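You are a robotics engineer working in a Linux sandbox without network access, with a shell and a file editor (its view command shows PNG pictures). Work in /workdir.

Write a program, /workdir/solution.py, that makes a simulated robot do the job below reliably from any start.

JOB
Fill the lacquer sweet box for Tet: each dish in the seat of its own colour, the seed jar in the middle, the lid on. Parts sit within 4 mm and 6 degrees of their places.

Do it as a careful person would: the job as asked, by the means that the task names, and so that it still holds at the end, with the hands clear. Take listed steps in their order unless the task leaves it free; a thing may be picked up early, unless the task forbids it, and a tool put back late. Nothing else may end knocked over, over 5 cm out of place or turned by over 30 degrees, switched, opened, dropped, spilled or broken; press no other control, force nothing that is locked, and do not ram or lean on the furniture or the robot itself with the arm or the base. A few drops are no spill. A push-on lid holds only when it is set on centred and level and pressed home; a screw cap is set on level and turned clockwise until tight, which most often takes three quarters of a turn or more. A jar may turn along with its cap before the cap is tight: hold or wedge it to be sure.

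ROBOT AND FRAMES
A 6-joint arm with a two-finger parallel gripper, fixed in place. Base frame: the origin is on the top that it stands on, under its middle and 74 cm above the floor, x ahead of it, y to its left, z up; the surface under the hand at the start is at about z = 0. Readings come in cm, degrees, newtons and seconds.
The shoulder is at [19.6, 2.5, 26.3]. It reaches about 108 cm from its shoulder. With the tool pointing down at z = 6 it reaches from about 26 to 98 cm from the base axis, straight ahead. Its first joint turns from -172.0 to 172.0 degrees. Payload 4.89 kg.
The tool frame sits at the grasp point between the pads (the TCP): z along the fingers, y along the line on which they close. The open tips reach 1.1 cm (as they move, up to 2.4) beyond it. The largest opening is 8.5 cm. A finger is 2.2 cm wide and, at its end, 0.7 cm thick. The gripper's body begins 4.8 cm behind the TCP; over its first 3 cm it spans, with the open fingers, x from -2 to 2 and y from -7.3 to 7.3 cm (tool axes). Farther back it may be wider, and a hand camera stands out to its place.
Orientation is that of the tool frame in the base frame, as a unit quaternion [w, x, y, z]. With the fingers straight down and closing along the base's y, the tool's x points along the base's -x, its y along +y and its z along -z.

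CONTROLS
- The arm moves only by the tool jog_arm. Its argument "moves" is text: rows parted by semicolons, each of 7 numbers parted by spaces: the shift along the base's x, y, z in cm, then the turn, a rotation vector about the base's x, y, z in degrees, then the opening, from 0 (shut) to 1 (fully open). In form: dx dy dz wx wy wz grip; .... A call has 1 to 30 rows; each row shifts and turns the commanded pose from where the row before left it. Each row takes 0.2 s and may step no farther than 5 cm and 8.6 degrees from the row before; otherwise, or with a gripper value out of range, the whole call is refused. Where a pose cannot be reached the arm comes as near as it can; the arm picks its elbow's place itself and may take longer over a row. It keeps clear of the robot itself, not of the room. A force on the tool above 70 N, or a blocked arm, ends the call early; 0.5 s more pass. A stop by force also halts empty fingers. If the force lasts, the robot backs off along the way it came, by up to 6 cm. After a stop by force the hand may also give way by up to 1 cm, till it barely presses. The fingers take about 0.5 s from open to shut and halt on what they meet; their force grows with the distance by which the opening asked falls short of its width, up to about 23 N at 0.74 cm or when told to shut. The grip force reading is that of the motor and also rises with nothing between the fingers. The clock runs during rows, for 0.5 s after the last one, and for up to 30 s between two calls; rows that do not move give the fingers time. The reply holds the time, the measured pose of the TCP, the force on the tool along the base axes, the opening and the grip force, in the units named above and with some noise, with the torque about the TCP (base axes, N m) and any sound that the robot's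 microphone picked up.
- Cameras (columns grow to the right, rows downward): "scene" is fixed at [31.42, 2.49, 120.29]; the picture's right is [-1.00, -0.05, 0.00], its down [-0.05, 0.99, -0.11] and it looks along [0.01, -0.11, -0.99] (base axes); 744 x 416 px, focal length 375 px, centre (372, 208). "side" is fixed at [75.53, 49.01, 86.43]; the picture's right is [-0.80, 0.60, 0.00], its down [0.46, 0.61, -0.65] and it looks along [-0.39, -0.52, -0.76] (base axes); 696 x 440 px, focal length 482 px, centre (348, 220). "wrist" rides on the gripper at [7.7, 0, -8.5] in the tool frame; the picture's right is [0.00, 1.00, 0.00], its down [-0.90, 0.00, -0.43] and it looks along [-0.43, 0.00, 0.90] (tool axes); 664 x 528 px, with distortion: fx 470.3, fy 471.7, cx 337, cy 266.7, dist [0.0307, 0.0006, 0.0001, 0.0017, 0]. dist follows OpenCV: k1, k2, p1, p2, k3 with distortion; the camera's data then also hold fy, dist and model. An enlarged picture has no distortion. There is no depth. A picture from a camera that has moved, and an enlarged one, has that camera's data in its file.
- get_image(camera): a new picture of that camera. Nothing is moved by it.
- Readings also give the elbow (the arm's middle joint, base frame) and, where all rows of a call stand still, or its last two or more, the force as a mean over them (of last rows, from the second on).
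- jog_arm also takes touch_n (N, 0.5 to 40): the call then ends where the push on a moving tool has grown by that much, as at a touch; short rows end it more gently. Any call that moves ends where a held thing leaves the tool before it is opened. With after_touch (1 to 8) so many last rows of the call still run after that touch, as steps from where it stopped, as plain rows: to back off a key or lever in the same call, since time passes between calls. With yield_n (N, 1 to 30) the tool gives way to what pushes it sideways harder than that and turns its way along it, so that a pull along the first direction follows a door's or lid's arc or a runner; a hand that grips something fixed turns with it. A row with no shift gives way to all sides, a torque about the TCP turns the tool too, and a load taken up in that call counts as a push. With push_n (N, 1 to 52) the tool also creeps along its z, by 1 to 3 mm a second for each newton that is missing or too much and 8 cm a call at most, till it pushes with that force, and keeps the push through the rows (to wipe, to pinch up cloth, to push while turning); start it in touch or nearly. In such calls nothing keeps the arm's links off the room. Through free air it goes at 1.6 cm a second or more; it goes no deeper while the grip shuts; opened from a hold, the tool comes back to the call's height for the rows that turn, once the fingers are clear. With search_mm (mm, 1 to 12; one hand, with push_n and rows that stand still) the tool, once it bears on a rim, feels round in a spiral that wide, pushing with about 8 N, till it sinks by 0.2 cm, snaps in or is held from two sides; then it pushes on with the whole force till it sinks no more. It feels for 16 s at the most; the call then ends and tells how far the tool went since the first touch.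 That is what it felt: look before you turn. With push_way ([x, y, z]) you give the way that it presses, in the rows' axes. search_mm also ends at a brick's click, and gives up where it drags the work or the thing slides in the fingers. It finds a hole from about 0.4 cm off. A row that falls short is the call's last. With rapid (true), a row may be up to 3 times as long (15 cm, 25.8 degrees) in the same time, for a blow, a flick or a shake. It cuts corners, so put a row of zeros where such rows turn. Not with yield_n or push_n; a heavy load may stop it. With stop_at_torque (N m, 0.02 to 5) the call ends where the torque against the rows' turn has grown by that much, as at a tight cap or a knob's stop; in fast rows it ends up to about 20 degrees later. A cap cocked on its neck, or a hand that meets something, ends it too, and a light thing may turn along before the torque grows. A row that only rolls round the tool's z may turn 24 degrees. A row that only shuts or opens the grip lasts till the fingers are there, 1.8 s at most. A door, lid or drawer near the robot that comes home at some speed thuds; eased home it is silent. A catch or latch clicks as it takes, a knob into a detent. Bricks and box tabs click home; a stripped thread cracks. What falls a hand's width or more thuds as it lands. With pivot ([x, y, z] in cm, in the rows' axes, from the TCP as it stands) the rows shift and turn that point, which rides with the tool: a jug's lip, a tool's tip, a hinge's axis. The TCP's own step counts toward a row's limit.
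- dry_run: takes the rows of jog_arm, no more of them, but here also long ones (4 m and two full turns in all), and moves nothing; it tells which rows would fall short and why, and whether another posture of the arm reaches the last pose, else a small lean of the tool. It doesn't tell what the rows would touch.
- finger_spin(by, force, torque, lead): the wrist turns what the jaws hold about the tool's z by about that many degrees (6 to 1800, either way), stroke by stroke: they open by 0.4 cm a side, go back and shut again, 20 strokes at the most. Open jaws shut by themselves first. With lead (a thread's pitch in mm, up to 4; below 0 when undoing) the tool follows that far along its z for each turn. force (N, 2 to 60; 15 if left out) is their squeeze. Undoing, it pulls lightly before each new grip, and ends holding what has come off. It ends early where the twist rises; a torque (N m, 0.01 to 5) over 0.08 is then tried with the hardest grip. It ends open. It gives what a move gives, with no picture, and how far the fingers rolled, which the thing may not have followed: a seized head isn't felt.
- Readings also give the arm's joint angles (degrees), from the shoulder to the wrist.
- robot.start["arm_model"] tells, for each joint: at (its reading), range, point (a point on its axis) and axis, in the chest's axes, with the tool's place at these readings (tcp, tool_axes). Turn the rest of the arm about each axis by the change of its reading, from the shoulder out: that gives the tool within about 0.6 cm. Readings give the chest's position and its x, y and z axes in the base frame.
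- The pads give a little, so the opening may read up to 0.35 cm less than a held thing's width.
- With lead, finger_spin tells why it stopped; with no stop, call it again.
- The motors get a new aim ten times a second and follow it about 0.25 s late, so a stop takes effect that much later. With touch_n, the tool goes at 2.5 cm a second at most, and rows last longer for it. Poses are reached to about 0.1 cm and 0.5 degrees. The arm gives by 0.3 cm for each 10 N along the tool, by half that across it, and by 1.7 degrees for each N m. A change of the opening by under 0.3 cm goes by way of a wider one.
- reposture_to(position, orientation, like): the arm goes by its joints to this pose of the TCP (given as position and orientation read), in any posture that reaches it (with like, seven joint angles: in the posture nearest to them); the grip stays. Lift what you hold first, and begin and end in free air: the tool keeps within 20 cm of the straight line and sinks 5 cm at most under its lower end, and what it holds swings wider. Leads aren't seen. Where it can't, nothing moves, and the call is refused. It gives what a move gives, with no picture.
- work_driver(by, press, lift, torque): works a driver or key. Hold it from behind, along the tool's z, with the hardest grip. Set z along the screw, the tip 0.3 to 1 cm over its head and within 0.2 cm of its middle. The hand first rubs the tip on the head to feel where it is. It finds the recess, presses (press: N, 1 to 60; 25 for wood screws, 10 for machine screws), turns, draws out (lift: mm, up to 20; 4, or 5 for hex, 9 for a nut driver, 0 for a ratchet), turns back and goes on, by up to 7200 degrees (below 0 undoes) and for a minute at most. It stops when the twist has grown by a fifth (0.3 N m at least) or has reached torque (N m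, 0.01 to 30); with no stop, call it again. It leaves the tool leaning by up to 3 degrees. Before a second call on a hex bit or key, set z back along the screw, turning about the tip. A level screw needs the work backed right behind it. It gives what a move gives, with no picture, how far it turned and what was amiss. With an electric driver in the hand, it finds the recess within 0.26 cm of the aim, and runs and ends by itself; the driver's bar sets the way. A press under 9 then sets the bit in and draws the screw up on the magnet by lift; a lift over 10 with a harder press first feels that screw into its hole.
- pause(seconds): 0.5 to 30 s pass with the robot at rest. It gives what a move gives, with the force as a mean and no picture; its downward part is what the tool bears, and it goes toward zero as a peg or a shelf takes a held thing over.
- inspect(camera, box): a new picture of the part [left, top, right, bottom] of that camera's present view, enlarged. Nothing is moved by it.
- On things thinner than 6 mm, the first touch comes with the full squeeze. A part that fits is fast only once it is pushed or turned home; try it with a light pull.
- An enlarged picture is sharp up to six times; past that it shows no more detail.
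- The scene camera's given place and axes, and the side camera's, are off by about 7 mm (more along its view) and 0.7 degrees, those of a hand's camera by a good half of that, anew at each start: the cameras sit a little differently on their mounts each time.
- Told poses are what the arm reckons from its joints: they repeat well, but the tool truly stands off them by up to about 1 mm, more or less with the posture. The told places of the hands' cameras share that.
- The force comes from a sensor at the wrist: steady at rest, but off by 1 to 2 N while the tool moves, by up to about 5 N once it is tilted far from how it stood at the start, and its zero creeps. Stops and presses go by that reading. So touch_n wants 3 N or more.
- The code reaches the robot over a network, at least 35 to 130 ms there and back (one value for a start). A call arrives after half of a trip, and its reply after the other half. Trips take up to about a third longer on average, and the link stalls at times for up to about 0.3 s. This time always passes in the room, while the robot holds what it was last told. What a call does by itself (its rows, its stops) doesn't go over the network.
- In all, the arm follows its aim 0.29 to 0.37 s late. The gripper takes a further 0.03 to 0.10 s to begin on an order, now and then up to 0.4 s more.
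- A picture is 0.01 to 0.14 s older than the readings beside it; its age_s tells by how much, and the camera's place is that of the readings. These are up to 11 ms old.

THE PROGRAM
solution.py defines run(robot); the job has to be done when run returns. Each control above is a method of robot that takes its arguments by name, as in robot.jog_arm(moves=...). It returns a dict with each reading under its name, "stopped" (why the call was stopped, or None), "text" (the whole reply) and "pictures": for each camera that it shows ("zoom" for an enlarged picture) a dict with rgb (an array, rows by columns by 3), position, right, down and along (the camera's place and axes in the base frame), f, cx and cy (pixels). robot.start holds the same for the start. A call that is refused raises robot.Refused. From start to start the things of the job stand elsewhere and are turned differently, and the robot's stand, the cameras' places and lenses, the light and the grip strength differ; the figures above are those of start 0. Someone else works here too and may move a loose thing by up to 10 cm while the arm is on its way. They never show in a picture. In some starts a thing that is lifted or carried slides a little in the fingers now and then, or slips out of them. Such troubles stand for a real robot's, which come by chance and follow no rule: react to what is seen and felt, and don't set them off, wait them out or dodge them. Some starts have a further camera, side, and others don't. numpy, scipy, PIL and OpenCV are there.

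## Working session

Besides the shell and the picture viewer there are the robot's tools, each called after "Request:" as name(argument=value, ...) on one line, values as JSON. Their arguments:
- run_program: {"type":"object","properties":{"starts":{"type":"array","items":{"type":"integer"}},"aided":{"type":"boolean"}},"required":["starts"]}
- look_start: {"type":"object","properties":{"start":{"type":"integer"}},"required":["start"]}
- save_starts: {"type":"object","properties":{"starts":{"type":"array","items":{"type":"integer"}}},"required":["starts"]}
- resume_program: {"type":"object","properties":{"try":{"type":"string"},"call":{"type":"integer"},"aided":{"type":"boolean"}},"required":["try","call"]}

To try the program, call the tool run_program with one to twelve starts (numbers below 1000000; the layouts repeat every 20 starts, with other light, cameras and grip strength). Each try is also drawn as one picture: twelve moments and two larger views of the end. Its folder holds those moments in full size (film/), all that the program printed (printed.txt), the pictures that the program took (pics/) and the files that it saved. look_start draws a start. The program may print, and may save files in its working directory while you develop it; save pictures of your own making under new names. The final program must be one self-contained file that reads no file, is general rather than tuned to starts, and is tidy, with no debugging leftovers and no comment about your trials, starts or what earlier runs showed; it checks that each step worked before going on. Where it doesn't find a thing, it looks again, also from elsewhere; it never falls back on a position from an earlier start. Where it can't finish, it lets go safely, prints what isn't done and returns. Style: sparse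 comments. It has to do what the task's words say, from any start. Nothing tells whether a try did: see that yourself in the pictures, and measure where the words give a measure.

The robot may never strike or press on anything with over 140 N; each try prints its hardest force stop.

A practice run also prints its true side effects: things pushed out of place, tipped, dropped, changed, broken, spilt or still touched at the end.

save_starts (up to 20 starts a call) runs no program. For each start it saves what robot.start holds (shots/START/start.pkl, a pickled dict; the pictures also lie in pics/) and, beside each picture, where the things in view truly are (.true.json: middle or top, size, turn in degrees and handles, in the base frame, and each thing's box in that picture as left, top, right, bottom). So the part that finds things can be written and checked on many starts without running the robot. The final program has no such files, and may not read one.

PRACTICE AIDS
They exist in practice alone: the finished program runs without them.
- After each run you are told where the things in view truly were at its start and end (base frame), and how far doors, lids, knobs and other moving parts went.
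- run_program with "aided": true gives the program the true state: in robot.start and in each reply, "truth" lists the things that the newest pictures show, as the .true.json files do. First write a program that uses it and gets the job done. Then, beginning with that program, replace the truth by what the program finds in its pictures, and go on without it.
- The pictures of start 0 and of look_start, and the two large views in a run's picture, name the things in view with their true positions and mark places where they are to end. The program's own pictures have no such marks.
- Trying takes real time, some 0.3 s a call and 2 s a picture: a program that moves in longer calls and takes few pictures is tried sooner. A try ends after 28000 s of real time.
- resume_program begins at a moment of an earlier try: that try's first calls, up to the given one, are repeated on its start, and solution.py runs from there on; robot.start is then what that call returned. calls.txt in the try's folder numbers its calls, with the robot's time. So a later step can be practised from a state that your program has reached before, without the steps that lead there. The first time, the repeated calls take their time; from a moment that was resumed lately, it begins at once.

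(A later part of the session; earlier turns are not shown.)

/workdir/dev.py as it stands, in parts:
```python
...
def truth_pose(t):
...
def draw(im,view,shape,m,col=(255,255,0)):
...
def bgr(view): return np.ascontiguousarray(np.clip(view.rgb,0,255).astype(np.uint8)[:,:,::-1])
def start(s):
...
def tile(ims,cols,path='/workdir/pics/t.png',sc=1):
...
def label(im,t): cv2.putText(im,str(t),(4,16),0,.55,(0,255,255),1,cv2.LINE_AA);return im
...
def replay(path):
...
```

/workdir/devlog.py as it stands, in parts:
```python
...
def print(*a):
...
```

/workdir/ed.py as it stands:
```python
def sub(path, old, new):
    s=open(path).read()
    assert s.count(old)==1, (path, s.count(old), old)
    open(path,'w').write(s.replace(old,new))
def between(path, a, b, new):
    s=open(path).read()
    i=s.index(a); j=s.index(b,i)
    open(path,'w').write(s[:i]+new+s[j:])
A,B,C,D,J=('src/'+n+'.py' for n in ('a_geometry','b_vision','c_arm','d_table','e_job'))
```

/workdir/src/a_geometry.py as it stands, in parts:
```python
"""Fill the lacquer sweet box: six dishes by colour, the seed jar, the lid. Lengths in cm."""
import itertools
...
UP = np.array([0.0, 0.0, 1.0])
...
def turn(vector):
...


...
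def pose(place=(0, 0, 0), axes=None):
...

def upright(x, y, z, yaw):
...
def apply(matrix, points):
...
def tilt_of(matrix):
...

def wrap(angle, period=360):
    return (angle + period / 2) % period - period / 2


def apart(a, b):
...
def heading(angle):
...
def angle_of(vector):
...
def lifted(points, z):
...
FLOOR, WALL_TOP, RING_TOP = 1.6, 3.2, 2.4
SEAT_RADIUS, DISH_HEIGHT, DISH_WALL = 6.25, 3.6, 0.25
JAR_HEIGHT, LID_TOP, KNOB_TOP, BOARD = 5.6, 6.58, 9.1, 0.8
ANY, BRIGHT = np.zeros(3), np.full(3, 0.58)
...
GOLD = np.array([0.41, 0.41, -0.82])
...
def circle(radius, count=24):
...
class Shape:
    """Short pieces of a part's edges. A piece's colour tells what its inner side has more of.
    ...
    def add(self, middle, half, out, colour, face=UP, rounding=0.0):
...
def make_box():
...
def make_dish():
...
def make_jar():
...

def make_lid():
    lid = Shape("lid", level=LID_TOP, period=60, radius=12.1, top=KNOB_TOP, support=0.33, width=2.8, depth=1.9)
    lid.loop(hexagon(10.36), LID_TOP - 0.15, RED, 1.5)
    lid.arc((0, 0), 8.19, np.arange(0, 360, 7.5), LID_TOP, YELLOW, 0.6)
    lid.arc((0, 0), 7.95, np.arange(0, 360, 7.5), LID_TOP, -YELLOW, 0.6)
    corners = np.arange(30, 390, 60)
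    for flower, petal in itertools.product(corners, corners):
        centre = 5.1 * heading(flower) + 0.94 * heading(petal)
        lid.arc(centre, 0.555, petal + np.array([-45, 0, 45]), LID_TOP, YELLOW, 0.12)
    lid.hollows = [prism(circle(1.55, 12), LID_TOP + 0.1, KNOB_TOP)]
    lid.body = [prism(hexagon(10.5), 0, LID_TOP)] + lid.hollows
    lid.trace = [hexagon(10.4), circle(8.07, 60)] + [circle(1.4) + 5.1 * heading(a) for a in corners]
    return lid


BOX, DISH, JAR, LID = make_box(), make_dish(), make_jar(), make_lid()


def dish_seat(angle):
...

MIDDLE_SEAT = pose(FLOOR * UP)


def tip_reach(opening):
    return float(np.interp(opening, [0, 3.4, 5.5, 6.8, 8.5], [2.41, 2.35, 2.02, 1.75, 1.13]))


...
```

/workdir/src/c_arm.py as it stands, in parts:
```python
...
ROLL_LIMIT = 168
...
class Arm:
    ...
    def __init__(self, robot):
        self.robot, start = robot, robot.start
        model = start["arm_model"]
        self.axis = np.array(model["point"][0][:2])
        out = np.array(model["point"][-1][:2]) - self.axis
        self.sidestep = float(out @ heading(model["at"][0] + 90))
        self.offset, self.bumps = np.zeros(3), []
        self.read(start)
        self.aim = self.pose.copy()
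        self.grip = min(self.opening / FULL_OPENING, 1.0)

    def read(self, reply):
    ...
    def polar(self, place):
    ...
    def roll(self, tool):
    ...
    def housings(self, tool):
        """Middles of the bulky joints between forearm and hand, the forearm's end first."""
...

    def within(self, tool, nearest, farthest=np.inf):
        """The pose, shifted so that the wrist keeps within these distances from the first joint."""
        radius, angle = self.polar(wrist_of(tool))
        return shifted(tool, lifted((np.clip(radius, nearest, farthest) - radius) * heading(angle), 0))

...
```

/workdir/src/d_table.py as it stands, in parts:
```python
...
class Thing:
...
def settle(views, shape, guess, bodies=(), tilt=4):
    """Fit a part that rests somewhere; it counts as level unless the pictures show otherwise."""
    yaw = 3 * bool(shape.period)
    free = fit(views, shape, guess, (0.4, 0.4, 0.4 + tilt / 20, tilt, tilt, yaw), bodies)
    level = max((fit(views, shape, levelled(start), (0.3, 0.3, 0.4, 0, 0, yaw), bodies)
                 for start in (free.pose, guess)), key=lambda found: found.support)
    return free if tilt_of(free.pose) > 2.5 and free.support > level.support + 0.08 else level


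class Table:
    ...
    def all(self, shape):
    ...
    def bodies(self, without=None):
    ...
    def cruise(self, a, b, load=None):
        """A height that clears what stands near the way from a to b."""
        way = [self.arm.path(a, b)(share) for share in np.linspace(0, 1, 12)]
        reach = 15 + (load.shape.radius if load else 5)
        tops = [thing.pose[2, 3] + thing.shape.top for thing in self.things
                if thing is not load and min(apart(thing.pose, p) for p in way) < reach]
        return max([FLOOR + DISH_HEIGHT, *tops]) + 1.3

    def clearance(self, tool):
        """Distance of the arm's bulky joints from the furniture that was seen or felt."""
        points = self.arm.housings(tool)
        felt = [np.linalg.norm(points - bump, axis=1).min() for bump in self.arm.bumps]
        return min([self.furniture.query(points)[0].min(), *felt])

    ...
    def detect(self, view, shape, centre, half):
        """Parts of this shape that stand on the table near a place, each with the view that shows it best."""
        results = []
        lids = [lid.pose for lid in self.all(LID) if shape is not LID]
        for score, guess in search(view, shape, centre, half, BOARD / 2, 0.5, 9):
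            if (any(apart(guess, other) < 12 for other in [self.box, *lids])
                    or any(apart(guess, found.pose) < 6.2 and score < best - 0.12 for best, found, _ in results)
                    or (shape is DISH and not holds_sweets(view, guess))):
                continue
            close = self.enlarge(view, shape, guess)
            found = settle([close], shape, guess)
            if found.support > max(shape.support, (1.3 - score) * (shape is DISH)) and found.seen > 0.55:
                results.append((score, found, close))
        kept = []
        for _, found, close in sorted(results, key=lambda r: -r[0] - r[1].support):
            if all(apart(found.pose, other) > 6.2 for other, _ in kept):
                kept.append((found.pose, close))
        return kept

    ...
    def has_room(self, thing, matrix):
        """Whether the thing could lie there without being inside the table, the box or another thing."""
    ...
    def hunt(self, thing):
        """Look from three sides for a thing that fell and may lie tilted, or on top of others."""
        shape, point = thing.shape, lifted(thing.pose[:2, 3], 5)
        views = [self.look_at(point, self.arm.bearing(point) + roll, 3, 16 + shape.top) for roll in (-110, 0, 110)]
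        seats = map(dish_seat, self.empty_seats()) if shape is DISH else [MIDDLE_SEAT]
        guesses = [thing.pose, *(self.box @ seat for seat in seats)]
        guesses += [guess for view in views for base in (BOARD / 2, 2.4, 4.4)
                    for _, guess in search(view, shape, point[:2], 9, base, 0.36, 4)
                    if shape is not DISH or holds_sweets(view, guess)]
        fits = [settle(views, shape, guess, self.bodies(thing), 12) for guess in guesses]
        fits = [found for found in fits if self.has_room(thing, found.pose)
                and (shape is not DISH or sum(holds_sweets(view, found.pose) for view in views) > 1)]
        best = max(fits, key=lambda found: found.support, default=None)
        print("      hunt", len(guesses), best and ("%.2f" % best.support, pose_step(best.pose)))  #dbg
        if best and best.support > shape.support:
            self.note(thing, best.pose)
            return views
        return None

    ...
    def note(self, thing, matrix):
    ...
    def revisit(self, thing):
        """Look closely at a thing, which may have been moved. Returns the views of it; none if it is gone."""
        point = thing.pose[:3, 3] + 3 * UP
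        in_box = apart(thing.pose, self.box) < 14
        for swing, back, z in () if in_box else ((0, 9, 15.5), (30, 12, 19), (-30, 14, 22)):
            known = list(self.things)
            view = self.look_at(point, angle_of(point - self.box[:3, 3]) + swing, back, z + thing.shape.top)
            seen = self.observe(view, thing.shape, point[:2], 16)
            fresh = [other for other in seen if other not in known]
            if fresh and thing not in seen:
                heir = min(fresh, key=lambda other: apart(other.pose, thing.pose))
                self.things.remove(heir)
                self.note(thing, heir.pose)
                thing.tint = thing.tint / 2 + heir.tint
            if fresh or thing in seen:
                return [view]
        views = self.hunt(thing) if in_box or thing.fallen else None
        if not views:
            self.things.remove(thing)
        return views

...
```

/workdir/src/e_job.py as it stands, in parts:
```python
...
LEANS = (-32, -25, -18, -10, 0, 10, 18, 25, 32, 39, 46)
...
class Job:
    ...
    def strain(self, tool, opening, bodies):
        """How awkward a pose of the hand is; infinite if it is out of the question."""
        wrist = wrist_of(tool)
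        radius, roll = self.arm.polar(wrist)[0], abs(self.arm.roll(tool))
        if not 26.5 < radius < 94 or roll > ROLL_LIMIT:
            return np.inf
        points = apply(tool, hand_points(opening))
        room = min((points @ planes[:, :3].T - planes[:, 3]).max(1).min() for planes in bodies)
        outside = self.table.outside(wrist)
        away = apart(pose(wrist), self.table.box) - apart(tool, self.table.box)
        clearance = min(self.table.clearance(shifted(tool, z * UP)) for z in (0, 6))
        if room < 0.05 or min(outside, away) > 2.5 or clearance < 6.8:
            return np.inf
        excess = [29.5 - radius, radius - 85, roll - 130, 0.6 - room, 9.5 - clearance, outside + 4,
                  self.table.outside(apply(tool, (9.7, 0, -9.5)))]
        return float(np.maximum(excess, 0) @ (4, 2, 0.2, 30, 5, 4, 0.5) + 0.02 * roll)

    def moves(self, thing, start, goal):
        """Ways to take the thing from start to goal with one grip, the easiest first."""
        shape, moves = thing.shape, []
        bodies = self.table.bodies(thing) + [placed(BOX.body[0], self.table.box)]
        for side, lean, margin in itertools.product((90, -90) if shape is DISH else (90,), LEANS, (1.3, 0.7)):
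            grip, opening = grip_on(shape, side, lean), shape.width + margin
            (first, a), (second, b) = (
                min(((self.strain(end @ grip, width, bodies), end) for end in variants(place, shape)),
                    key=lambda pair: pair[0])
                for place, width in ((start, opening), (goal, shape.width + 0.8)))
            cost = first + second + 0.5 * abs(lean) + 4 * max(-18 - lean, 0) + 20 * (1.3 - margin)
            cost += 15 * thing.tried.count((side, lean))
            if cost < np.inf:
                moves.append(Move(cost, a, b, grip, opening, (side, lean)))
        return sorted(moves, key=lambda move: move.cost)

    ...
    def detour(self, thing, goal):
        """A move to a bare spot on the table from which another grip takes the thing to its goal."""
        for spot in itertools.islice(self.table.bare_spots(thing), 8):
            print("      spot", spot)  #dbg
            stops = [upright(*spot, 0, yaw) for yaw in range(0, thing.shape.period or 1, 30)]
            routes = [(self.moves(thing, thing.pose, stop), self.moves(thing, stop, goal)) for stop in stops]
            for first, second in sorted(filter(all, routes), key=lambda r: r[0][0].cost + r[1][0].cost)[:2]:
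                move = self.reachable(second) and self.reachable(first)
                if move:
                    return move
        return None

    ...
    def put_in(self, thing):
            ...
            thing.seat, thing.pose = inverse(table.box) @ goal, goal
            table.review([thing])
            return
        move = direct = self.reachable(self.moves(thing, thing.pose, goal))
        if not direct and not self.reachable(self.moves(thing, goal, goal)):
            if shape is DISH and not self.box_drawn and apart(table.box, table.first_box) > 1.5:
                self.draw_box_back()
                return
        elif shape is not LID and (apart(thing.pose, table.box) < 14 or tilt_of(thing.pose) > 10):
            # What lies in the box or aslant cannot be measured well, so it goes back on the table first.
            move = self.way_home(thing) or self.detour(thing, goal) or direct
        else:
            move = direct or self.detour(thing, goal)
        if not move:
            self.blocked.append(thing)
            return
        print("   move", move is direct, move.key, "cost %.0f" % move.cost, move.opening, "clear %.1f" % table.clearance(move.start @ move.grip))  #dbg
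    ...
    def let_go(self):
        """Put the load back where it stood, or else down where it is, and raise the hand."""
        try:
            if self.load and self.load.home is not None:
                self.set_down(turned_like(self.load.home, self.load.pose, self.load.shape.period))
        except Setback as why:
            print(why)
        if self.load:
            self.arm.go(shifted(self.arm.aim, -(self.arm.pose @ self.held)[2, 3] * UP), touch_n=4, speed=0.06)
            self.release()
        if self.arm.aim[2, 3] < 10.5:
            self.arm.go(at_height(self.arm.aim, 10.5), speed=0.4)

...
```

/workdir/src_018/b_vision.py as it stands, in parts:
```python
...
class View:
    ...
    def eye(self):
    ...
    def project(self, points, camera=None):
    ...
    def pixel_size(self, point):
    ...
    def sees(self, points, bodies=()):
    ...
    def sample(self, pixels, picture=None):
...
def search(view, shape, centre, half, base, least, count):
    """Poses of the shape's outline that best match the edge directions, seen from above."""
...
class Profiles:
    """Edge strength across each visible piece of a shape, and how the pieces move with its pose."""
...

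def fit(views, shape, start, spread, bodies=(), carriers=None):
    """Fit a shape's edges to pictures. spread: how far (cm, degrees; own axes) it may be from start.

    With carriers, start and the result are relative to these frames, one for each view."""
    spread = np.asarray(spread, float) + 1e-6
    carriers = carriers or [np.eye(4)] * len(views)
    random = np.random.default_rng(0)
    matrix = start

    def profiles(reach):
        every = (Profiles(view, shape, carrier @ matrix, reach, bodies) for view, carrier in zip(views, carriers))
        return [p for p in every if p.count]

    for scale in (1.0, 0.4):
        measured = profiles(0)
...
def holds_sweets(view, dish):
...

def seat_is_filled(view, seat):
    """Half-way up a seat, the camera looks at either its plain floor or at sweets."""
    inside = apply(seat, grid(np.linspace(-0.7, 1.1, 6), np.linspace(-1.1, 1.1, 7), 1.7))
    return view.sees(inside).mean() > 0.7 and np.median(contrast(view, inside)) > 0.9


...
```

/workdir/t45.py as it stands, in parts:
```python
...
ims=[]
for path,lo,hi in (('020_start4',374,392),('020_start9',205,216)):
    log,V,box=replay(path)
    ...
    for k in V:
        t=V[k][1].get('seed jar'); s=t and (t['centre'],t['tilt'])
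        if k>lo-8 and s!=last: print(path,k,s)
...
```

View /workdir/pics/t.png

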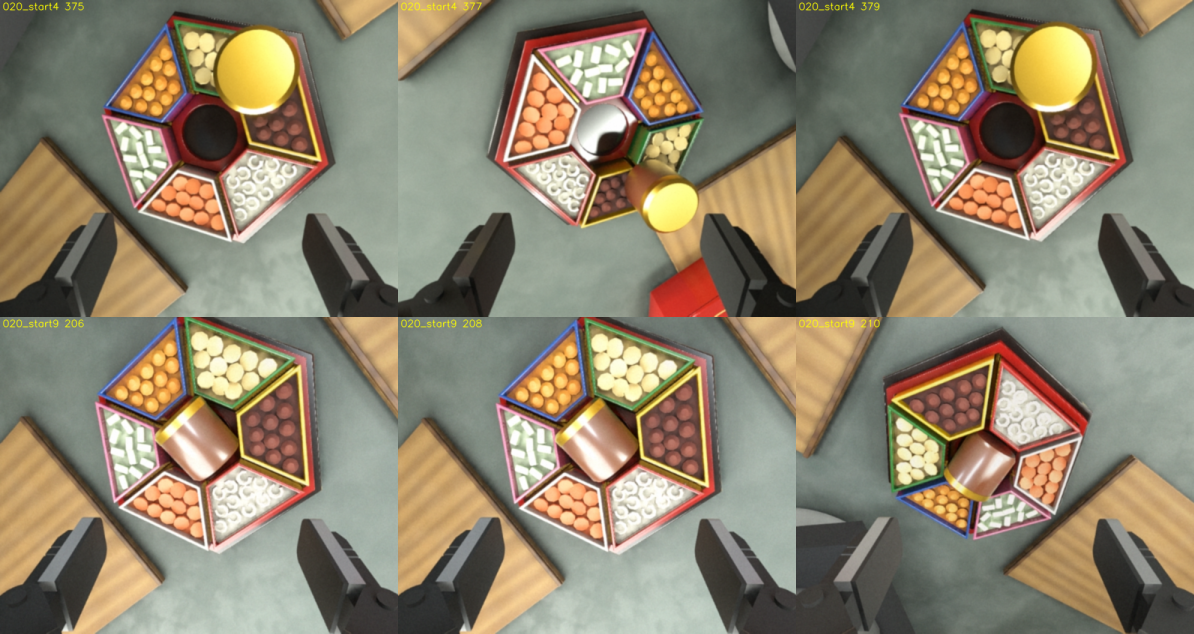

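```bash
cd /workdir && python3 - <<'E'
from ed import *
sub(C,'''        self.axis = np.array(model["point"][0][:2])
''','''        self.axis = np.array(model["point"][0][:2])
        self.shoulder = lifted(self.axis, start["chest position"][2] + model["point"][1][2])
''')
sub(C,'''    def within(self, tool, nearest''','''    def span(self, tool):
        """From the shoulder to the forearm's end; the elbow folds no farther than to about 15 cm."""
        return np.linalg.norm(self.housings(tool)[0] - self.shoulder)

    def within(self, tool, nearest''')
sub(J,'''        radius, roll = self.arm.polar(wrist)[0], abs(self.arm.roll(tool))
        if not 26.5 < radius < 94 or roll > ROLL_LIMIT:''','''        radius, span, roll = self.arm.polar(wrist)[0], self.arm.span(tool), abs(self.arm.roll(tool))
        if not 26.5 < radius < 94 or span < 15.7 or roll > ROLL_LIMIT:''')
sub(J,"excess = [29.5 - radius, radius - 85,","excess = [17.5 - span, radius - 85,")
sub(J,"@ (4, 2, 0.2, 30, 5, 4, 0.5)","@ (8, 2, 0.2, 30, 5, 4, 0.5)")
sub(J,"tilt_of(thing.pose) > 10","tilt_of(thing.pose) > 5")
E
cat > t46.py <<'E'
import sys,glob,pickle
from dev import start,truth_pose,shape_of
exec(''.join(open(f).read() for f in sorted(glob.glob(f'/workdir/{sys.argv[1]}/[a-e]_*.py'))))
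import dev
class R: pass
for s in range(20):
    d,T=start(s); r=R(); r.start=d; job=Job(r); tb=job.table
    tb.box=truth_pose(T['lacquer sweet box']); tb.seats=np.arange(0,360,60)
    ang=dict(red=0,yellow=60,green=120,blue=180,pink=240,white=300)
    names={}
    for n,t in T.items():
        sh={'dish':DISH,'jar':JAR,'lid':LID}.get(n.split()[-1])
        if sh: th=Thing(sh,truth_pose(t)); tb.things.append(th); tb.note(th,th.pose); names[th]=n.split()[0]
    out=[]
    goal=lambda th: tb.box@(dish_seat(ang[names[th]]) if th.shape is DISH else pose(FLOOR*UP))
    for th in sorted(tb.things,key=lambda th:([DISH,JAR,LID].index(th.shape),job.arm.polar(goal(th)[:3,3])[0])):
        mv=job.moves(th,th.pose,goal(th))
        if mv:
            m=mv[0]; sp=[np.linalg.norm(job.arm.housings(e@m.grip)[0]-lifted(job.arm.axis,26.3)) for e in (m.start,m.goal)]
            out.append('%s%d%s'%(names[th][0],m.key[1],'(%.1f)'%min(sp) if min(sp)<17 else ''))
        else: out.append(names[th][0]+'--')
        th.pose=goal(th)
    print(s,' '.join(out))
E
python3 t46.py src_018 > /tmp/a.txt; python3 t46.py src > /tmp/b.txt; paste -d'\n' /tmp/a.txt /tmp/b.txt
```

```text
0 b-- g10(14.9) p10 y0 w0 r0 s-10 l-10
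0 b-- g18 p10 y0 w0 r0 s-10 l-10
1 b32 g-18 p0(14.4) y0 w0 r-10 s0(15.8) l-18
1 b32 g-18 p-- y0 w0 r-10 s10 l-18
2 p25(13.9) w0(14.4) b0(15.3) r0 g0 y0 s-10 l-10
2 p-- w10 b-- r0 g0 y0 s-10 l-10
3 g0 b-18 y10 p-18 r0 w0 s0 l-10
3 g0 b-18 y10 p-18 r0 w0 s0 l-10
4 b-- g-- p0(14.4) y0 w0 r0 s25 l-18
4 b-- g-- p10 y0 w0 r0 s25 l-18
5 y0 g0 r-18 b-10 w0(15.7) p0 s-10 l-18
5 y0 g0 r-18 b-10 w10 p0 s-10 l-18
6 g0(13.9) b0(15.6) y-10 p0 r0 w0 s-10 l-18
6 g-18 b10 y-10 p0 r0 w0 s-10 l-18
7 b-- g-18 p-10 y0 w0 r0 s-10 l-18
7 b-- g-18 p-10 y10 w0 r0 s-10 l-18
8 y-10 g0 r0 b-18 w0 p0 s-10 l-18
8 y-10 g0 r0 b-18 w0 p0 s-10 l-18
9 b39 g-18 p18 y0 w0 r0 s-10 l-10
9 b39 g-18 p18 y0 w0 r0 s-10 l-10
10 b-- g10(15.4) p-10 y0 w0 r0 s-10 l-18
10 b-- g18 p-10 y0 w0 r0 s-10 l-18
11 p25(17.0) w0(14.2) b0 r0 g0 y0 s-10 l-18
11 p32 w10 b0 r0 g0 y0 s-10 l-18
12 b32 g10(14.9) p0(14.4) y0 w0 r0 s-10 l-10
12 b32 g18 p-- y0 w0 r0 s-10 l-10
13 b-10 g0 p0 y0 w-10 r0 s-10 l-10
13 b-10 g0 p0 y0 w-10 r0 s-10 l-10
14 g-18 y0 b-- r0 p0 w-10 s-10 l-10
14 g-18 y0 b-- r0 p0 w-10 s-10 l-10
15 g-18 b18 y0 p18 r0 w0 s-10 l0
15 g-18 b18 y0 p18 r0 w0 s-10 l0
16 b-- g-18 p0(14.4) y0 w0 r0 s-10 l-18
16 b-- g-18 p10 y0 w0 r0 s-10 l-18
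17 b32 g18 p10 y0 w0 r0 s-10 l-18
17 b32 g18 p10 y0 w0 r0 s-10 l-18
18 p-10 w10 b0 r0 g0 y-10 s-10 l-18
18 p-10 w10 b0 r0 g0 y-10 s-10 l-10
19 b25 g25 p0(16.6) y0 w0 r0 s-10 l-10
19 b25 g25 p0(16.6) y0 w0 r0 s-10 l-10
```

```bash
cd /workdir && python3 - <<'E'
from ed import *
sub(J,"span < 15.7","span < 15.5")
between(D,"        reach = 15 + (load.shape.radius if load else 5)","        return max([FLOOR + DISH_HEIGHT",'''        gaps = {thing: min(apart(thing.pose, p) for p in way) - (load.shape.radius if load else 5)
                for thing in self.things if thing is not load}
        tops = [thing.pose[2, 3] + (thing.shape.level if load and gap > 10 else thing.shape.top)
                for thing, gap in gaps.items() if gap < 15]
''')
E
python3 t46.py src | grep -E "^(1|2|12) "; cat > t47.py <<'E'
from dev import *
ims=[]
log,V,box=replay('020_start4')
for k,(v,T) in V.items():
    if k<420 or v.hand is None: continue
    c=np.array(T['seed jar']['centre'])
    if v.sees(c[None])[0] and v.pixel_size(c)<0.11:
        p=v.project(c); h=int(7/v.pixel_size(c))
        im=cv2.getRectSubPix(bgr(v),(2*h,2*h),tuple(p.tolist())); ims.append(label(cv2.resize(im,(300,300)),f'{k} {v.pixel_size(c):.3f}'))
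print(T['seed jar'])
tile(ims[:10],5)
E
python3 t47.py
```

```text
1 b32 g-18 p-- y0 w0 r-10 s10 l-18
2 p-- w10 b-- r0 g0 y0 s-10 l-10
12 b32 g18 p-- y0 w0 r0 s-10 l-10
{'name': 'seed jar', 'centre': [23.9, 12.9, 3.5], 'size': [5.5, 5.5, 5.6], 'yaw': -145.0, 'tilt': 89, 'foot_top_z': [0.2, 6.8]}
```

View /workdir/pics/t.png

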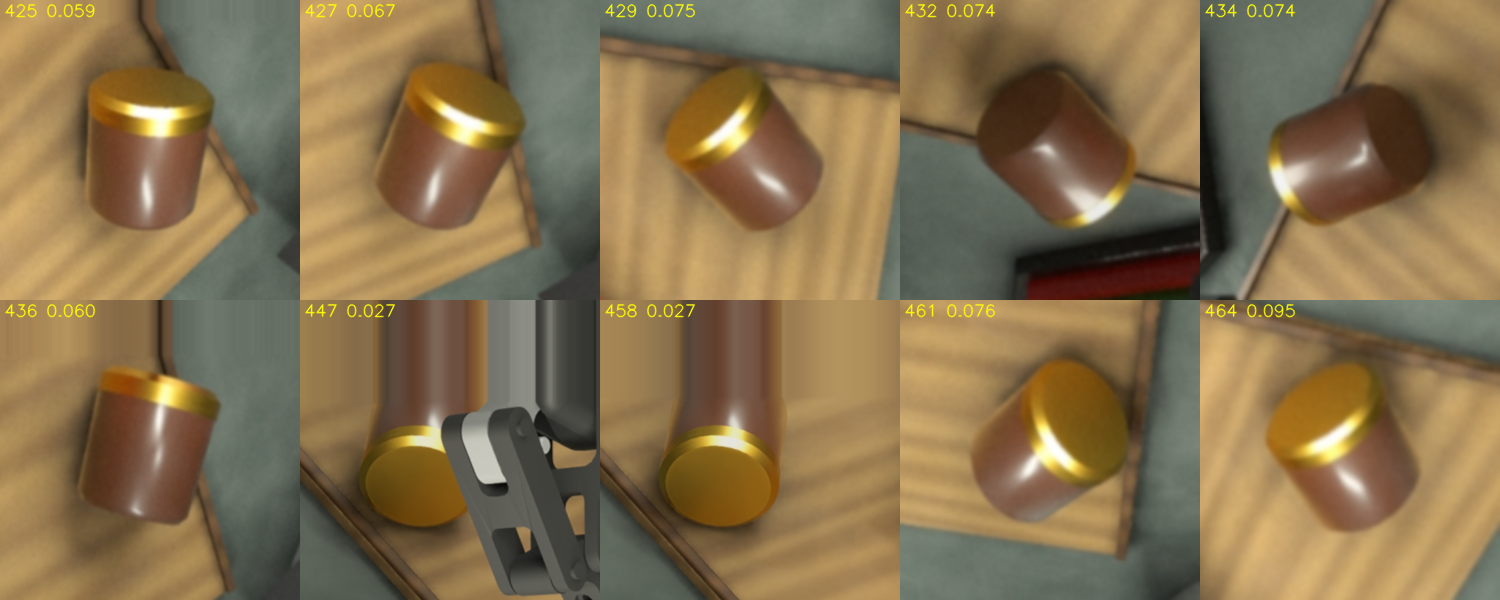

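```bash
cd /workdir && python3 - <<'E'
from ed import *
sub(A,'''def make_lid():''','''def make_tipped_jar():
    """The edges that show when the jar lies ON_SIDE, and the outline that it then has from above."""
    jar = Shape("jar", level=3.4, period=360, radius=4.0, top=JAR_HEIGHT, support=0.42)
    radial = lifted(heading(np.arange(0, 360, 10)), 0)
    for z, radius, colour, out in ((0, 2.65, ANY, -UP), (4.7, 2.75, GOLD, -UP), (5.45, 2.7, ANY, UP)):
        jar.add(radius * radial + z * UP, 0.2 * np.cross(UP, radial), out, colour, radial)
    for face, side in itertools.product(radial[::9], (UP, -UP)):
        jar.add(np.outer(np.arange(0.5, 4.5, 0.5), UP), 0.25 * UP, np.cross(side, face), ANY, face, 2.68)
    jar.trace = [np.array([(-2.8, -2.7), (end, -2.7), (end, 2.7), (-2.8, 2.7)]) for end in (1.9, 2.8)]
    return jar


def make_lid():''')
sub(A,'''BOX, DISH, JAR, LID = make_box(), make_dish(), make_jar(), make_lid()
''','''BOX, DISH, JAR, TIPPED_JAR, LID = make_box(), make_dish(), make_jar(), make_tipped_jar(), make_lid()
MIDDLE_SEAT = pose(FLOOR * UP)
ON_SIDE = pose((-JAR_HEIGHT / 2, 0, 2.72), turn((0, 90, 0)))
''')
sub(A,'''MIDDLE_SEAT = pose(FLOOR * UP)


def tip_reach''','def tip_reach')
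sub(A,'''def wrap(angle''','''def tipped(matrix):
    return tilt_of(matrix) > 60


def wrap(angle''')
sub(B,'''    spread = np.asarray(spread, float) + 1e-6
    carriers = carriers or [np.eye(4)] * len(views)
''','''    spread = np.asarray(spread, float) + 1e-6
    shape = TIPPED_JAR if shape is JAR and tipped(start) else shape
''')
sub(B,'''def fit(views, shape, start, spread, bodies=(), carriers=None):
    """Fit a shape's edges to pictures. spread: how far (cm, degrees; own axes) it may be from start.

    With carriers, start and the result are relative to these frames, one for each view."""''','''def fit(views, shape, start, spread, bodies=()):
    """Fit a shape's edges to pictures. spread: how far (cm, degrees; own axes) it may be from start."""''')
sub(B,'''Profiles(view, shape, carrier @ matrix, reach, bodies) for view, carrier in zip(views, carriers))''','''Profiles(view, shape, matrix, reach, bodies) for view in views)''')
sub(D,'''    yaw = 3 * bool(shape.period)
''','''    if tipped(guess):
        return fit(views, shape, guess, (0.4, 0.5, 0.6, 8, 2, 0), bodies)
    yaw = 3 * bool(shape.period)
''')
E
grep -n carriers src/*; cat > t48.py <<'E'
from dev import *
ims=[]
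log,V,box=replay('020_start4')
for k,(v,T) in V.items():
    if k<420 or v.hand is None: continue
    c=np.array(T['seed jar']['centre'])
    vis=v.sees(c[None])[0]
    out=[];best=None
    for sc,g in search(v,TIPPED_JAR,c[:2] if vis else v.eye[:2]+v.camera[:2,2]*v.eye[2]/-v.camera[2,2],16 if vis else 30,BOARD/2,0.25,4):
        for fl in (0,180):
            f=settle([v],JAR,g@upright(0,0,0,fl)@ON_SIDE)
            e=apply(f.pose,2.8*UP)-c
            out.append((round(f.support,2),round(f.seen,2),round(sc,2),round(np.linalg.norm(e),1),round(angle_of(f.pose[:2,2])),fl))
            if best is None or f.support>best.support: best=f
    print(k,vis,'%.3f'%v.pixel_size(c),[tuple(map(float,o)) for o in sorted(out)[::-1][:3]])
    if vis and best and v.pixel_size(c)<0.11:
        p=v.project(c); h=int(5/v.pixel_size(c)); im=bgr(v); draw(im,v,TIPPED_JAR,best.pose)
        im=cv2.getRectSubPix(im,(2*h,2*h),tuple(p.tolist())); ims.append(label(cv2.resize(im,(300,300)),f'{k}'))
tile(ims[:10],5)
E
python3 t48.py
```

```text
421 False 0.045 [(0.59, 1.0, 0.53, 20.7, 90.0, 180.0), (0.56, 1.0, 0.53, 21.3, -90.0, 0.0), (0.41, 1.0, 0.53, 22.5, -29.0, 180.0)]
423 False 0.045 [(0.58, 1.0, 0.53, 21.3, -90.0, 0.0), (0.58, 1.0, 0.53, 20.8, 90.0, 180.0), (0.53, 1.0, 0.5, 27.3, 151.0, 180.0)]
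425 True 0.059 [(0.72, 1.0, 0.44, 0.3, -48.0, 0.0), (0.57, 1.0, 0.44, 0.7, 128.0, 180.0), (0.35, 1.0, 0.46, 2.0, 27.0, 0.0)]
427 True 0.067 [(0.75, 1.0, 0.46, 0.4, -49.0, 0.0), (0.57, 1.0, 0.46, 0.7, 128.0, 180.0), (0.34, 1.0, 0.46, 1.9, 27.0, 0.0)]
429 True 0.075 [(0.76, 1.0, 0.48, 1.0, -50.0, 0.0), (0.57, 1.0, 0.48, 0.6, 131.0, 180.0), (0.26, 1.0, 0.43, 11.4, 168.0, 0.0)]
432 True 0.074 [(0.26, 1.0, 0.37, 7.1, 110.0, 0.0), (0.25, 1.0, 0.41, 8.4, -12.0, 0.0), (0.24, 1.0, 0.41, 8.6, 167.0, 180.0)]
434 True 0.074 [(0.4, 0.58, 0.43, 14.6, 169.0, 180.0), (0.39, 0.57, 0.43, 14.7, -10.0, 0.0), (0.38, 1.0, 0.42, 11.9, 178.0, 0.0)]
436 True 0.060 [(0.53, 1.0, 0.43, 0.7, -51.0, 0.0), (0.49, 1.0, 0.43, 0.7, 127.0, 180.0), (0.3, 1.0, 0.41, 6.5, 78.0, 0.0)]
438 False 0.058 [(0.55, 1.0, 0.67, 53.9, -8.0, 180.0), (0.54, 1.0, 0.67, 54.1, 172.0, 0.0), (0.44, 1.0, 0.61, 38.6, -179.0, 0.0)]
439 False 0.009 [(0.36, 1.0, 0.7, 54.0, -13.0, 180.0), (0.28, 1.0, 0.5, 46.7, 175.0, 0.0), (0.26, 1.0, 0.7, 54.4, 173.0, 0.0)]
440 False 0.009 [(0.29, 1.0, 0.58, 38.8, 1.0, 0.0), (0.29, 1.0, 0.41, 41.0, -1.0, 180.0), (0.28, 1.0, 0.68, 46.6, 1.0, 180.0)]
442 False 0.017 [(0.38, 1.0, 0.39, 89.0, 8.0, 180.0), (0.36, 1.0, 0.42, 79.1, 95.0, 0.0), (0.35, 1.0, 0.42, 79.7, -85.0, 180.0)]
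444 False 0.030 []
446 False 0.025 []
447 True 0.027 [(0.27, 0.49, 0.35, 12.9, -129.0, 0.0), (0.26, 1.0, 0.44, 8.3, 170.0, 0.0), (0.25, 1.0, 0.44, 8.5, -12.0, 180.0)]
448 False 0.029 [(0.5, 0.9, 0.43, 17.0, -29.0, 180.0), (0.44, 0.99, 0.46, 19.3, -30.0, 180.0), (0.34, 0.89, 0.43, 17.7, 156.0, 0.0)]
450 False -0.016 [(0.48, 1.0, 0.48, 59.1, -89.0, 180.0), (0.48, 1.0, 0.48, 58.9, 87.0, 0.0), (0.3, 0.88, 0.39, 63.0, 177.0, 0.0)]
452 False -0.005 [(0.3, 1.0, 0.39, 60.1, -93.0, 180.0), (0.26, 1.0, 0.39, 62.2, 84.0, 0.0), (0.24, 1.0, 0.41, 62.6, 87.0, 0.0)]
454 False 0.061 [(0.31, 1.0, 0.38, 59.2, 52.0, 0.0), (0.3, 1.0, 0.4, 56.8, 92.0, 180.0), (0.3, 1.0, 0.4, 56.5, -71.0, 0.0)]
456 False 0.029 []
458 True 0.027 [(0.4, 0.53, 0.32, 1.5, 129.0, 180.0), (0.32, 0.77, 0.32, 1.4, -52.0, 0.0), (0.23, 0.65, 0.31, 7.3, 104.0, 0.0)]
459 False 0.025 []
461 True 0.076 [(0.5, 1.0, 0.4, 0.4, 127.0, 180.0), (0.31, 1.0, 0.38, 3.4, 166.0, 180.0), (0.3, 1.0, 0.4, 1.0, -57.0, 0.0)]
464 True 0.095 [(0.33, 1.0, 0.42, 11.7, -12.0, 180.0), (0.32, 1.0, 0.37, 12.1, -11.0, 180.0), (0.32, 1.0, 0.37, 12.0, 170.0, 0.0)]
465 True 0.022 [(0.15, 0.66, 0.29, 5.7, 130.0, 0.0), (0.12, 1.0, 0.44, 2.1, 46.0, 180.0), (0.11, 0.86, 0.43, 3.5, -105.0, 180.0)]
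467 False 0.065 [(0.33, 1.0, 0.33, 17.2, 167.0, 180.0), (0.28, 1.0, 0.33, 17.4, -17.0, 0.0), (0.23, 1.0, 0.29, 66.9, 8.0, 180.0)]
469 False 0.027 [(0.26, 1.0, 0.42, 33.4, -37.0, 0.0), (0.24, 1.0, 0.42, 33.2, 144.0, 180.0), (0.21, 1.0, 0.52, 32.1, 125.0, 0.0)]
471 False 0.024 []
472 True 0.027 [(0.4, 0.53, 0.32, 1.5, 129.0, 180.0), (0.34, 0.77, 0.32, 1.4, -52.0, 0.0), (0.21, 1.0, 0.32, 7.7, 169.0, 180.0)]
473 False 0.025 []
475 False 0.030 [(0.4, 1.0, 0.4, 93.9, -36.0, 0.0), (0.31, 1.0, 0.4, 93.8, 142.0, 180.0), (0.25, 1.0, 0.58, 67.1, -178.0, 180.0)]
477 False 0.031 [(0.4, 1.0, 0.45, 82.9, 4.0, 180.0), (0.35, 1.0, 0.41, 61.5, -92.0, 180.0), (0.34, 1.0, 0.41, 61.5, 88.0, 0.0)]
479 False 0.071 [(0.37, 1.0, 0.39, 64.0, -98.0, 180.0), (0.34, 1.0, 0.39, 64.0, 87.0, 0.0), (0.25, 1.0, 0.37, 31.2, 76.0, 0.0)]
480 False 0.010 [(0.1, 1.0, 0.3, 49.7, 26.0, 0.0), (0.09, 1.0, 0.31, 51.8, -99.0, 0.0), (0.09, 1.0, 0.31, 51.4, 70.0, 180.0)]
482 False 0.029 []
484 True 0.027 [(0.39, 0.53, 0.32, 1.5, 129.0, 180.0), (0.31, 0.77, 0.32, 1.4, -52.0, 0.0), (0.21, 1.0, 0.32, 7.5, 169.0, 180.0)]
485 False 0.025 []
487 True 0.100 [(0.78, 1.0, 0.43, 1.3, -50.0, 0.0), (0.64, 1.0, 0.43, 1.5, 130.0, 180.0), (0.29, 1.0, 0.37, 3.6, 92.0, 0.0)]
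488 False 0.024 [(0.21, 1.0, 0.34, 33.9, -93.0, 180.0), (0.2, 1.0, 0.34, 33.9, 87.0, 0.0), (0.16, 1.0, 0.3, 35.9, -109.0, 0.0)]
491 True 0.100 [(0.29, 1.0, 0.42, 12.5, -11.0, 180.0), (0.29, 1.0, 0.4, 11.7, 171.0, 180.0), (0.28, 1.0, 0.4, 11.7, -8.0, 0.0)]
492 True 0.023 [(0.39, 0.82, 0.33, 0.7, -52.0, 180.0), (0.38, 0.65, 0.33, 0.9, 128.0, 0.0), (0.21, 1.0, 0.39, 2.7, 168.0, 0.0)]
493 True 0.033 [(0.22, 1.0, 0.35, 6.5, 169.0, 180.0), (0.22, 1.0, 0.35, 6.4, -11.0, 0.0), (0.2, 1.0, 0.39, 3.3, 3.0, 180.0)]
495 True 0.075 [(0.38, 1.0, 0.43, 11.2, 168.0, 0.0), (0.37, 1.0, 0.43, 11.4, -12.0, 180.0), (0.28, 1.0, 0.45, 12.7, 171.0, 180.0)]
497 False 0.030 []
499 True 0.027 [(0.38, 0.53, 0.32, 1.4, 129.0, 180.0), (0.36, 0.77, 0.32, 1.4, -52.0, 0.0), (0.21, 1.0, 0.32, 7.5, 169.0, 180.0)]
500 False 0.025 []
502 False 0.035 [(0.25, 1.0, 0.34, 68.0, 173.0, 180.0), (0.25, 1.0, 0.33, 60.9, 0.0, 0.0), (0.24, 1.0, 0.33, 61.0, -178.0, 180.0)]
504 False 0.023 [(0.32, 1.0, 0.41, 63.6, -5.0, 180.0), (0.32, 1.0, 0.41, 63.5, 175.0, 0.0), (0.31, 1.0, 0.4, 41.7, -2.0, 180.0)]
506 False 0.055 [(0.27, 1.0, 0.42, 37.9, 178.0, 180.0), (0.27, 1.0, 0.38, 54.4, 84.0, 180.0), (0.25, 1.0, 0.4, 60.7, 88.0, 0.0)]
507 False 0.012 [(0.44, 0.76, 0.31, 64.5, -71.0, 180.0), (0.36, 0.74, 0.31, 65.6, 109.0, 0.0), (0.24, 1.0, 0.41, 55.2, 1.0, 0.0)]
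509 False 0.027 [(0.49, 0.33, 0.32, 42.9, 141.0, 0.0), (0.49, 0.23, 0.27, 42.8, 143.0, 0.0), (0.34, 0.41, 0.32, 42.9, -37.0, 180.0)]
510 True 0.028 [(0.38, 1.0, 0.58, 2.0, -52.0, 0.0), (0.32, 0.99, 0.58, 1.8, 129.0, 180.0), (0.29, 1.0, 0.54, 0.6, -35.0, 0.0)]
511 False 0.030 []
513 True 0.027 [(0.39, 0.53, 0.32, 1.4, 129.0, 180.0), (0.31, 0.77, 0.32, 1.4, -52.0, 0.0), (0.2, 1.0, 0.31, 7.4, 169.0, 180.0)]
514 False 0.025 []
516 True 0.093 [(0.46, 0.61, 0.39, 16.0, 47.0, 0.0), (0.43, 0.74, 0.39, 16.2, -121.0, 180.0), (0.3, 1.0, 0.35, 6.5, -13.0, 0.0)]
```

```bash
cd /workdir && cat > t49.py <<'E'
from dev import *
log,V,box=replay('020_start4')
c=np.array([23.9,12.9,3.5])
for ks in ((432,434,436),(425,427,429),(425,427,429,432,434,436)):
    views=[V[k][0] for k in ks]; out=[];t0=time.time()
    for v in views:
        for sc,g in search(v,TIPPED_JAR,np.array([19.1,19.6]),18,BOARD/2,0.3,5):
            for fl in (0,180):
                f=settle(views,JAR,g@upright(0,0,0,fl)@ON_SIDE)
                out.append((round(f.support,2),round(f.seen,2),round(sc,2),*(apply(f.pose,2.8*UP)-c).round(2),round(angle_of(f.pose[:2,2])),round(tilt_of(f.pose)),f))
    out.sort(key=lambda o:-o[0]); print(ks,time.time()-t0)
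    for o in out[:7]: print('  ',np.array(o[:-1]))
f=out[0][-1]; ims=[]
for k in (425,427,429,432,434,436,461,464,458,487):
    v=V[k][0]
    p=v.project(c); h=int(5/v.pixel_size(c)); im=bgr(v); s=300/(2*h)
    im=cv2.resize(cv2.getRectSubPix(im,(2*h+1,2*h+1),tuple(p.tolist())),(300,300))
    m=f.pose
    for a,fc in zip(apply(m,TIPPED_JAR.middle[:108]),TIPPED_JAR.face[:108]@m[:3,:3].T):
        if (v.eye-a)@fc>0: cv2.circle(im,tuple(np.round((v.project(a)-p)*300/(2*h+1)+149.5).astype(int).tolist()),1,(255,255,0),-1)
    ims.append(im)
tile(ims,5)
E
python3 t49.py
```

```text
(432, 434, 436) 5.051966428756714
   [  0.62   1.     0.43   0.12   0.21   0.02 -51.    88.  ]
   [  0.5    1.     0.43   0.1    0.23  -0.02 127.    89.  ]
   [   0.24    0.88    0.45    2.02   -1.25   -0.85 -126.     90.  ]
   [ 0.24  0.89  0.45  2.06 -1.21 -0.91 52.   91.  ]
   [  0.22   1.     0.39 -11.61  -2.9   -0.79 168.    90.  ]
   [  0.19   1.     0.42 -11.58  -2.59  -0.49 178.    89.  ]
   [  0.19   1.     0.41 -11.5   -9.87  -0.69   0.    91.  ]
(425, 427, 429) 6.355626344680786
   [  0.58   1.     0.45   0.2   -0.06  -0.11 -48.    85.  ]
   [  0.58   1.     0.47   0.21  -0.06  -0.1  -48.    85.  ]
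   [  0.58   1.     0.49   0.2   -0.06  -0.11 -48.    85.  ]
   [  0.55   1.     0.45   0.43   0.01   0.18 128.    90.  ]
   [  0.55   1.     0.47   0.45   0.01   0.2  128.    90.  ]
   [  0.55   1.     0.49   0.44   0.01   0.18 128.    91.  ]
   [ 0.3   0.38  0.39 10.8  -2.91 -0.33 78.   90.  ]
(425, 427, 429, 432, 434, 436) 16.101165533065796
   [  0.49   1.     0.45   0.19  -0.05  -0.13 -48.    85.  ]
   [  0.49   1.     0.47   0.19  -0.05  -0.13 -48.    85.  ]
   [  0.49   1.     0.49   0.19  -0.05  -0.12 -48.    85.  ]
   [  0.49   1.     0.43   0.19  -0.05  -0.13 -48.    85.  ]
   [  0.42   1.     0.47   0.12   0.14  -0.14 128.    88.  ]
   [  0.41   1.     0.45   0.13   0.14  -0.15 128.    88.  ]
   [  0.41   1.     0.49   0.13   0.14  -0.15 128.    88.  ]
```

View /workdir/pics/t.png

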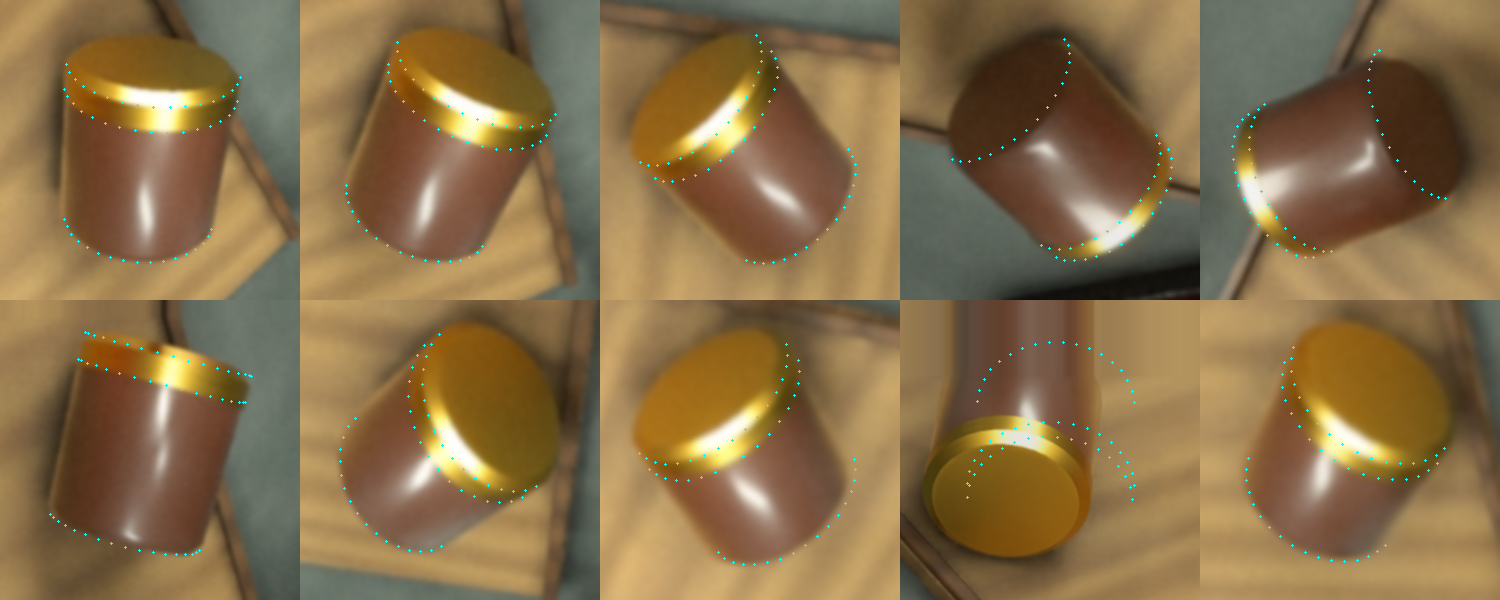

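```bash
cd /workdir && python3 - <<'E'
from ed import *
sub(D,"(0.4, 0.5, 0.6, 8, 2, 0)","(0.4, 0.5, 0.6, 8, 0.8, 0)")
sub(B,'''def seat_is_filled(''','''def shows_cap(view, jar):
    """Whether a jar on its side is golden at the end that its pose has for the top."""
    band = 2.7 * heading(np.arange(130, 231, 10))
    foot, cap = (np.sqrt(view.sample(view.project(apply(jar, lifted(band, z)))) + 8) @ GOLD for z in (0.6, 5.1))
    return np.median(cap) > np.median(foot) + 0.7


def resembles(view, shape, matrix):
    if shape is DISH:
        return holds_sweets(view, matrix)
    return not tipped(matrix) or shows_cap(view, matrix)


def seat_is_filled(''')
sub(D,'''(shape is DISH and not holds_sweets(view, guess))):''','''not resembles(view, shape, guess)):''')
between(D,'''        guesses += [guess for view in views for base in (BOARD / 2, 2.4, 4.4)''','''        best = max(fits, key=lambda found: found.support, default=None)''',
'''        guesses += [guess for view in views for base in (BOARD / 2, 2.4, 4.4)
                    for _, guess in search(view, shape, point[:2], 9, base, 0.36, 4) if resembles(view, shape, guess)]
        if shape is JAR:
            guesses += [guess @ upright(0, 0, 0, yaw) @ ON_SIDE for view in views for yaw in (0, 180)
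                        for _, guess in search(view, TIPPED_JAR, point[:2], 18, BOARD / 2, 0.3, 6)
                        if apart(guess, self.box) > 11]
        fits = [settle(views, shape, guess, self.bodies(thing), 12) for guess in guesses]
        fits = [found for found in fits if self.has_room(thing, found.pose)
                and sum(resembles(view, shape, found.pose) for view in views) > 1]
''')
between(D,'''        in_box = apart(thing.pose, self.box) < 14
''','''            known = list(self.things)''','''        astray = apart(thing.pose, self.box) < 14 or tipped(thing.pose)
        for swing, back, z in () if astray else ((0, 9, 15.5), (30, 12, 19), (-30, 14, 22)):
''')
sub(D,"if in_box or thing.fallen else None","if astray or thing.fallen else None")
sub(D,'''        """Distance of the arm's bulky joints from the furniture that was seen or felt."""''','''        """Distance of the arm's bulky joints from the table and from furniture that was seen or felt."""''')
sub(D,"return min([self.furniture.query(points)[0].min(), *felt])","return min([points[:, 2].min() - 3, self.furniture.query(points)[0].min(), *felt])")
sub(J,"or span < 15.5 or roll > ROLL_LIMIT:","or span < 15.5 or roll > ROLL_LIMIT or abs(tool[2, 1]) > 0.4:")
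sub(J,'''        room = min((points @ planes[:, :3].T - planes[:, 3]).max(1).min() for planes in bodies)
''','''        room = min(points[:, 2].min() - BOARD,
                   *((points @ planes[:, :3].T - planes[:, 3]).max(1).min() for planes in bodies))
''')
sub(J,'''        for side, lean, margin in itertools.product((90, -90) if shape is DISH else (90,), LEANS, (1.3, 0.7)):''',
'''        sides, leans = (90, -90) if shape is DISH else (90,), (-72, 72) if tipped(goal) else LEANS
        for side, lean, margin in itertools.product(sides, leans, (1.3, 0.7)):''')
sub(J,'''            stops = [upright(*spot, 0, yaw) for yaw in range(0, thing.shape.period or 1, 30)]
''','''            if tipped(thing.pose):
                stops = [upright(*spot, 0, yaw) @ ON_SIDE for yaw in range(0, 360, 30)]
            else:
                stops = [upright(*spot, 0, yaw) for yaw in range(0, thing.shape.period or 1, 30)]
''')
sub(J,"if self.load and self.load.home is not None:","if self.load and self.load.home is not None and not tipped(self.load.pose):")
E
cat > t50.py <<'E'
import sys,glob,pickle
from dev import start,truth_pose
exec(''.join(open(f).read() for f in sorted(glob.glob('/workdir/src/[a-e]_*.py'))))
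class R: pass
for s in (0,4,5,9,10,13):
    d,T=start(s); r=R(); r.start=d; job=Job(r); tb=job.table
    tb.box=truth_pose(T['lacquer sweet box']); k=0
    for n,t in T.items():
        sh={'dish':DISH,'jar':JAR,'lid':LID}.get(n.split()[-1])
        if sh:
            th=Thing(sh,truth_pose(t)); tb.things.append(th); tb.note(th,th.pose)
            if sh is DISH: th.pose=tb.box@dish_seat(60*k); k+=1
    jar=tb.all(JAR)[0]; home=jar.pose; out=[]
    for yaw in range(0,360,30):
        jar.pose=upright(*home[:3,3],yaw)@ON_SIDE
        a=job.moves(jar,jar.pose,home); b=job.moves(jar,jar.pose,jar.pose)
        out.append('%s/%s'%tuple('%d(%.0f)'%(m[0].key[1],m[0].cost) if m else '--' for m in (a,b)))
    print(s,home[:2,3],' '.join(out))
E
python3 t50.py; python3 t46.py src | diff - /tmp/b.txt
```

```text
0 [51.8 11.6] --/-- --/-- --/-- --/-- --/-- --/72(60) 46(25)/72(36) 46(30)/72(38) 46(37)/72(39) 46(38)/72(67) --/72(117) --/--
4 [18.5 19.5] --/72(59) --/-72(298) --/-- --/-- --/-- --/-- --/-- --/-- --/-- --/-- --/-- 39(29)/--
5 [51.2 23.3] --/-- --/-- --/-- --/-- --/-- --/72(62) 46(39)/72(37) 46(25)/72(37) --/72(38) --/72(40) 46(31)/72(49) --/72(103)
9 [38.9 44.3] --/-- --/-- --/-- --/-- --/-- --/-- 46(48)/72(77) 46(25)/72(36) 46(36)/72(37) 46(26)/72(38) 46(28)/72(56) --/72(105)
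10 [49.2  3.2] --/-- --/-- --/-- --/-- 46(34)/72(51) 46(38)/72(37) --/72(37) --/72(38) --/72(47) 46(32)/72(45) --/72(96) --/--
13 [56.5  1.4] --/-- --/-- --/-- --/-- --/72(79) 46(25)/72(37) --/72(37) --/72(38) --/72(39) 46(38)/72(48) --/72(98) --/--
7c7
< 6 g-18 b0(15.6) y-10 p0 r0 w0 s-10 l-18
---
> 6 g-18 b10 y-10 p0 r0 w0 s-10 l-18
```

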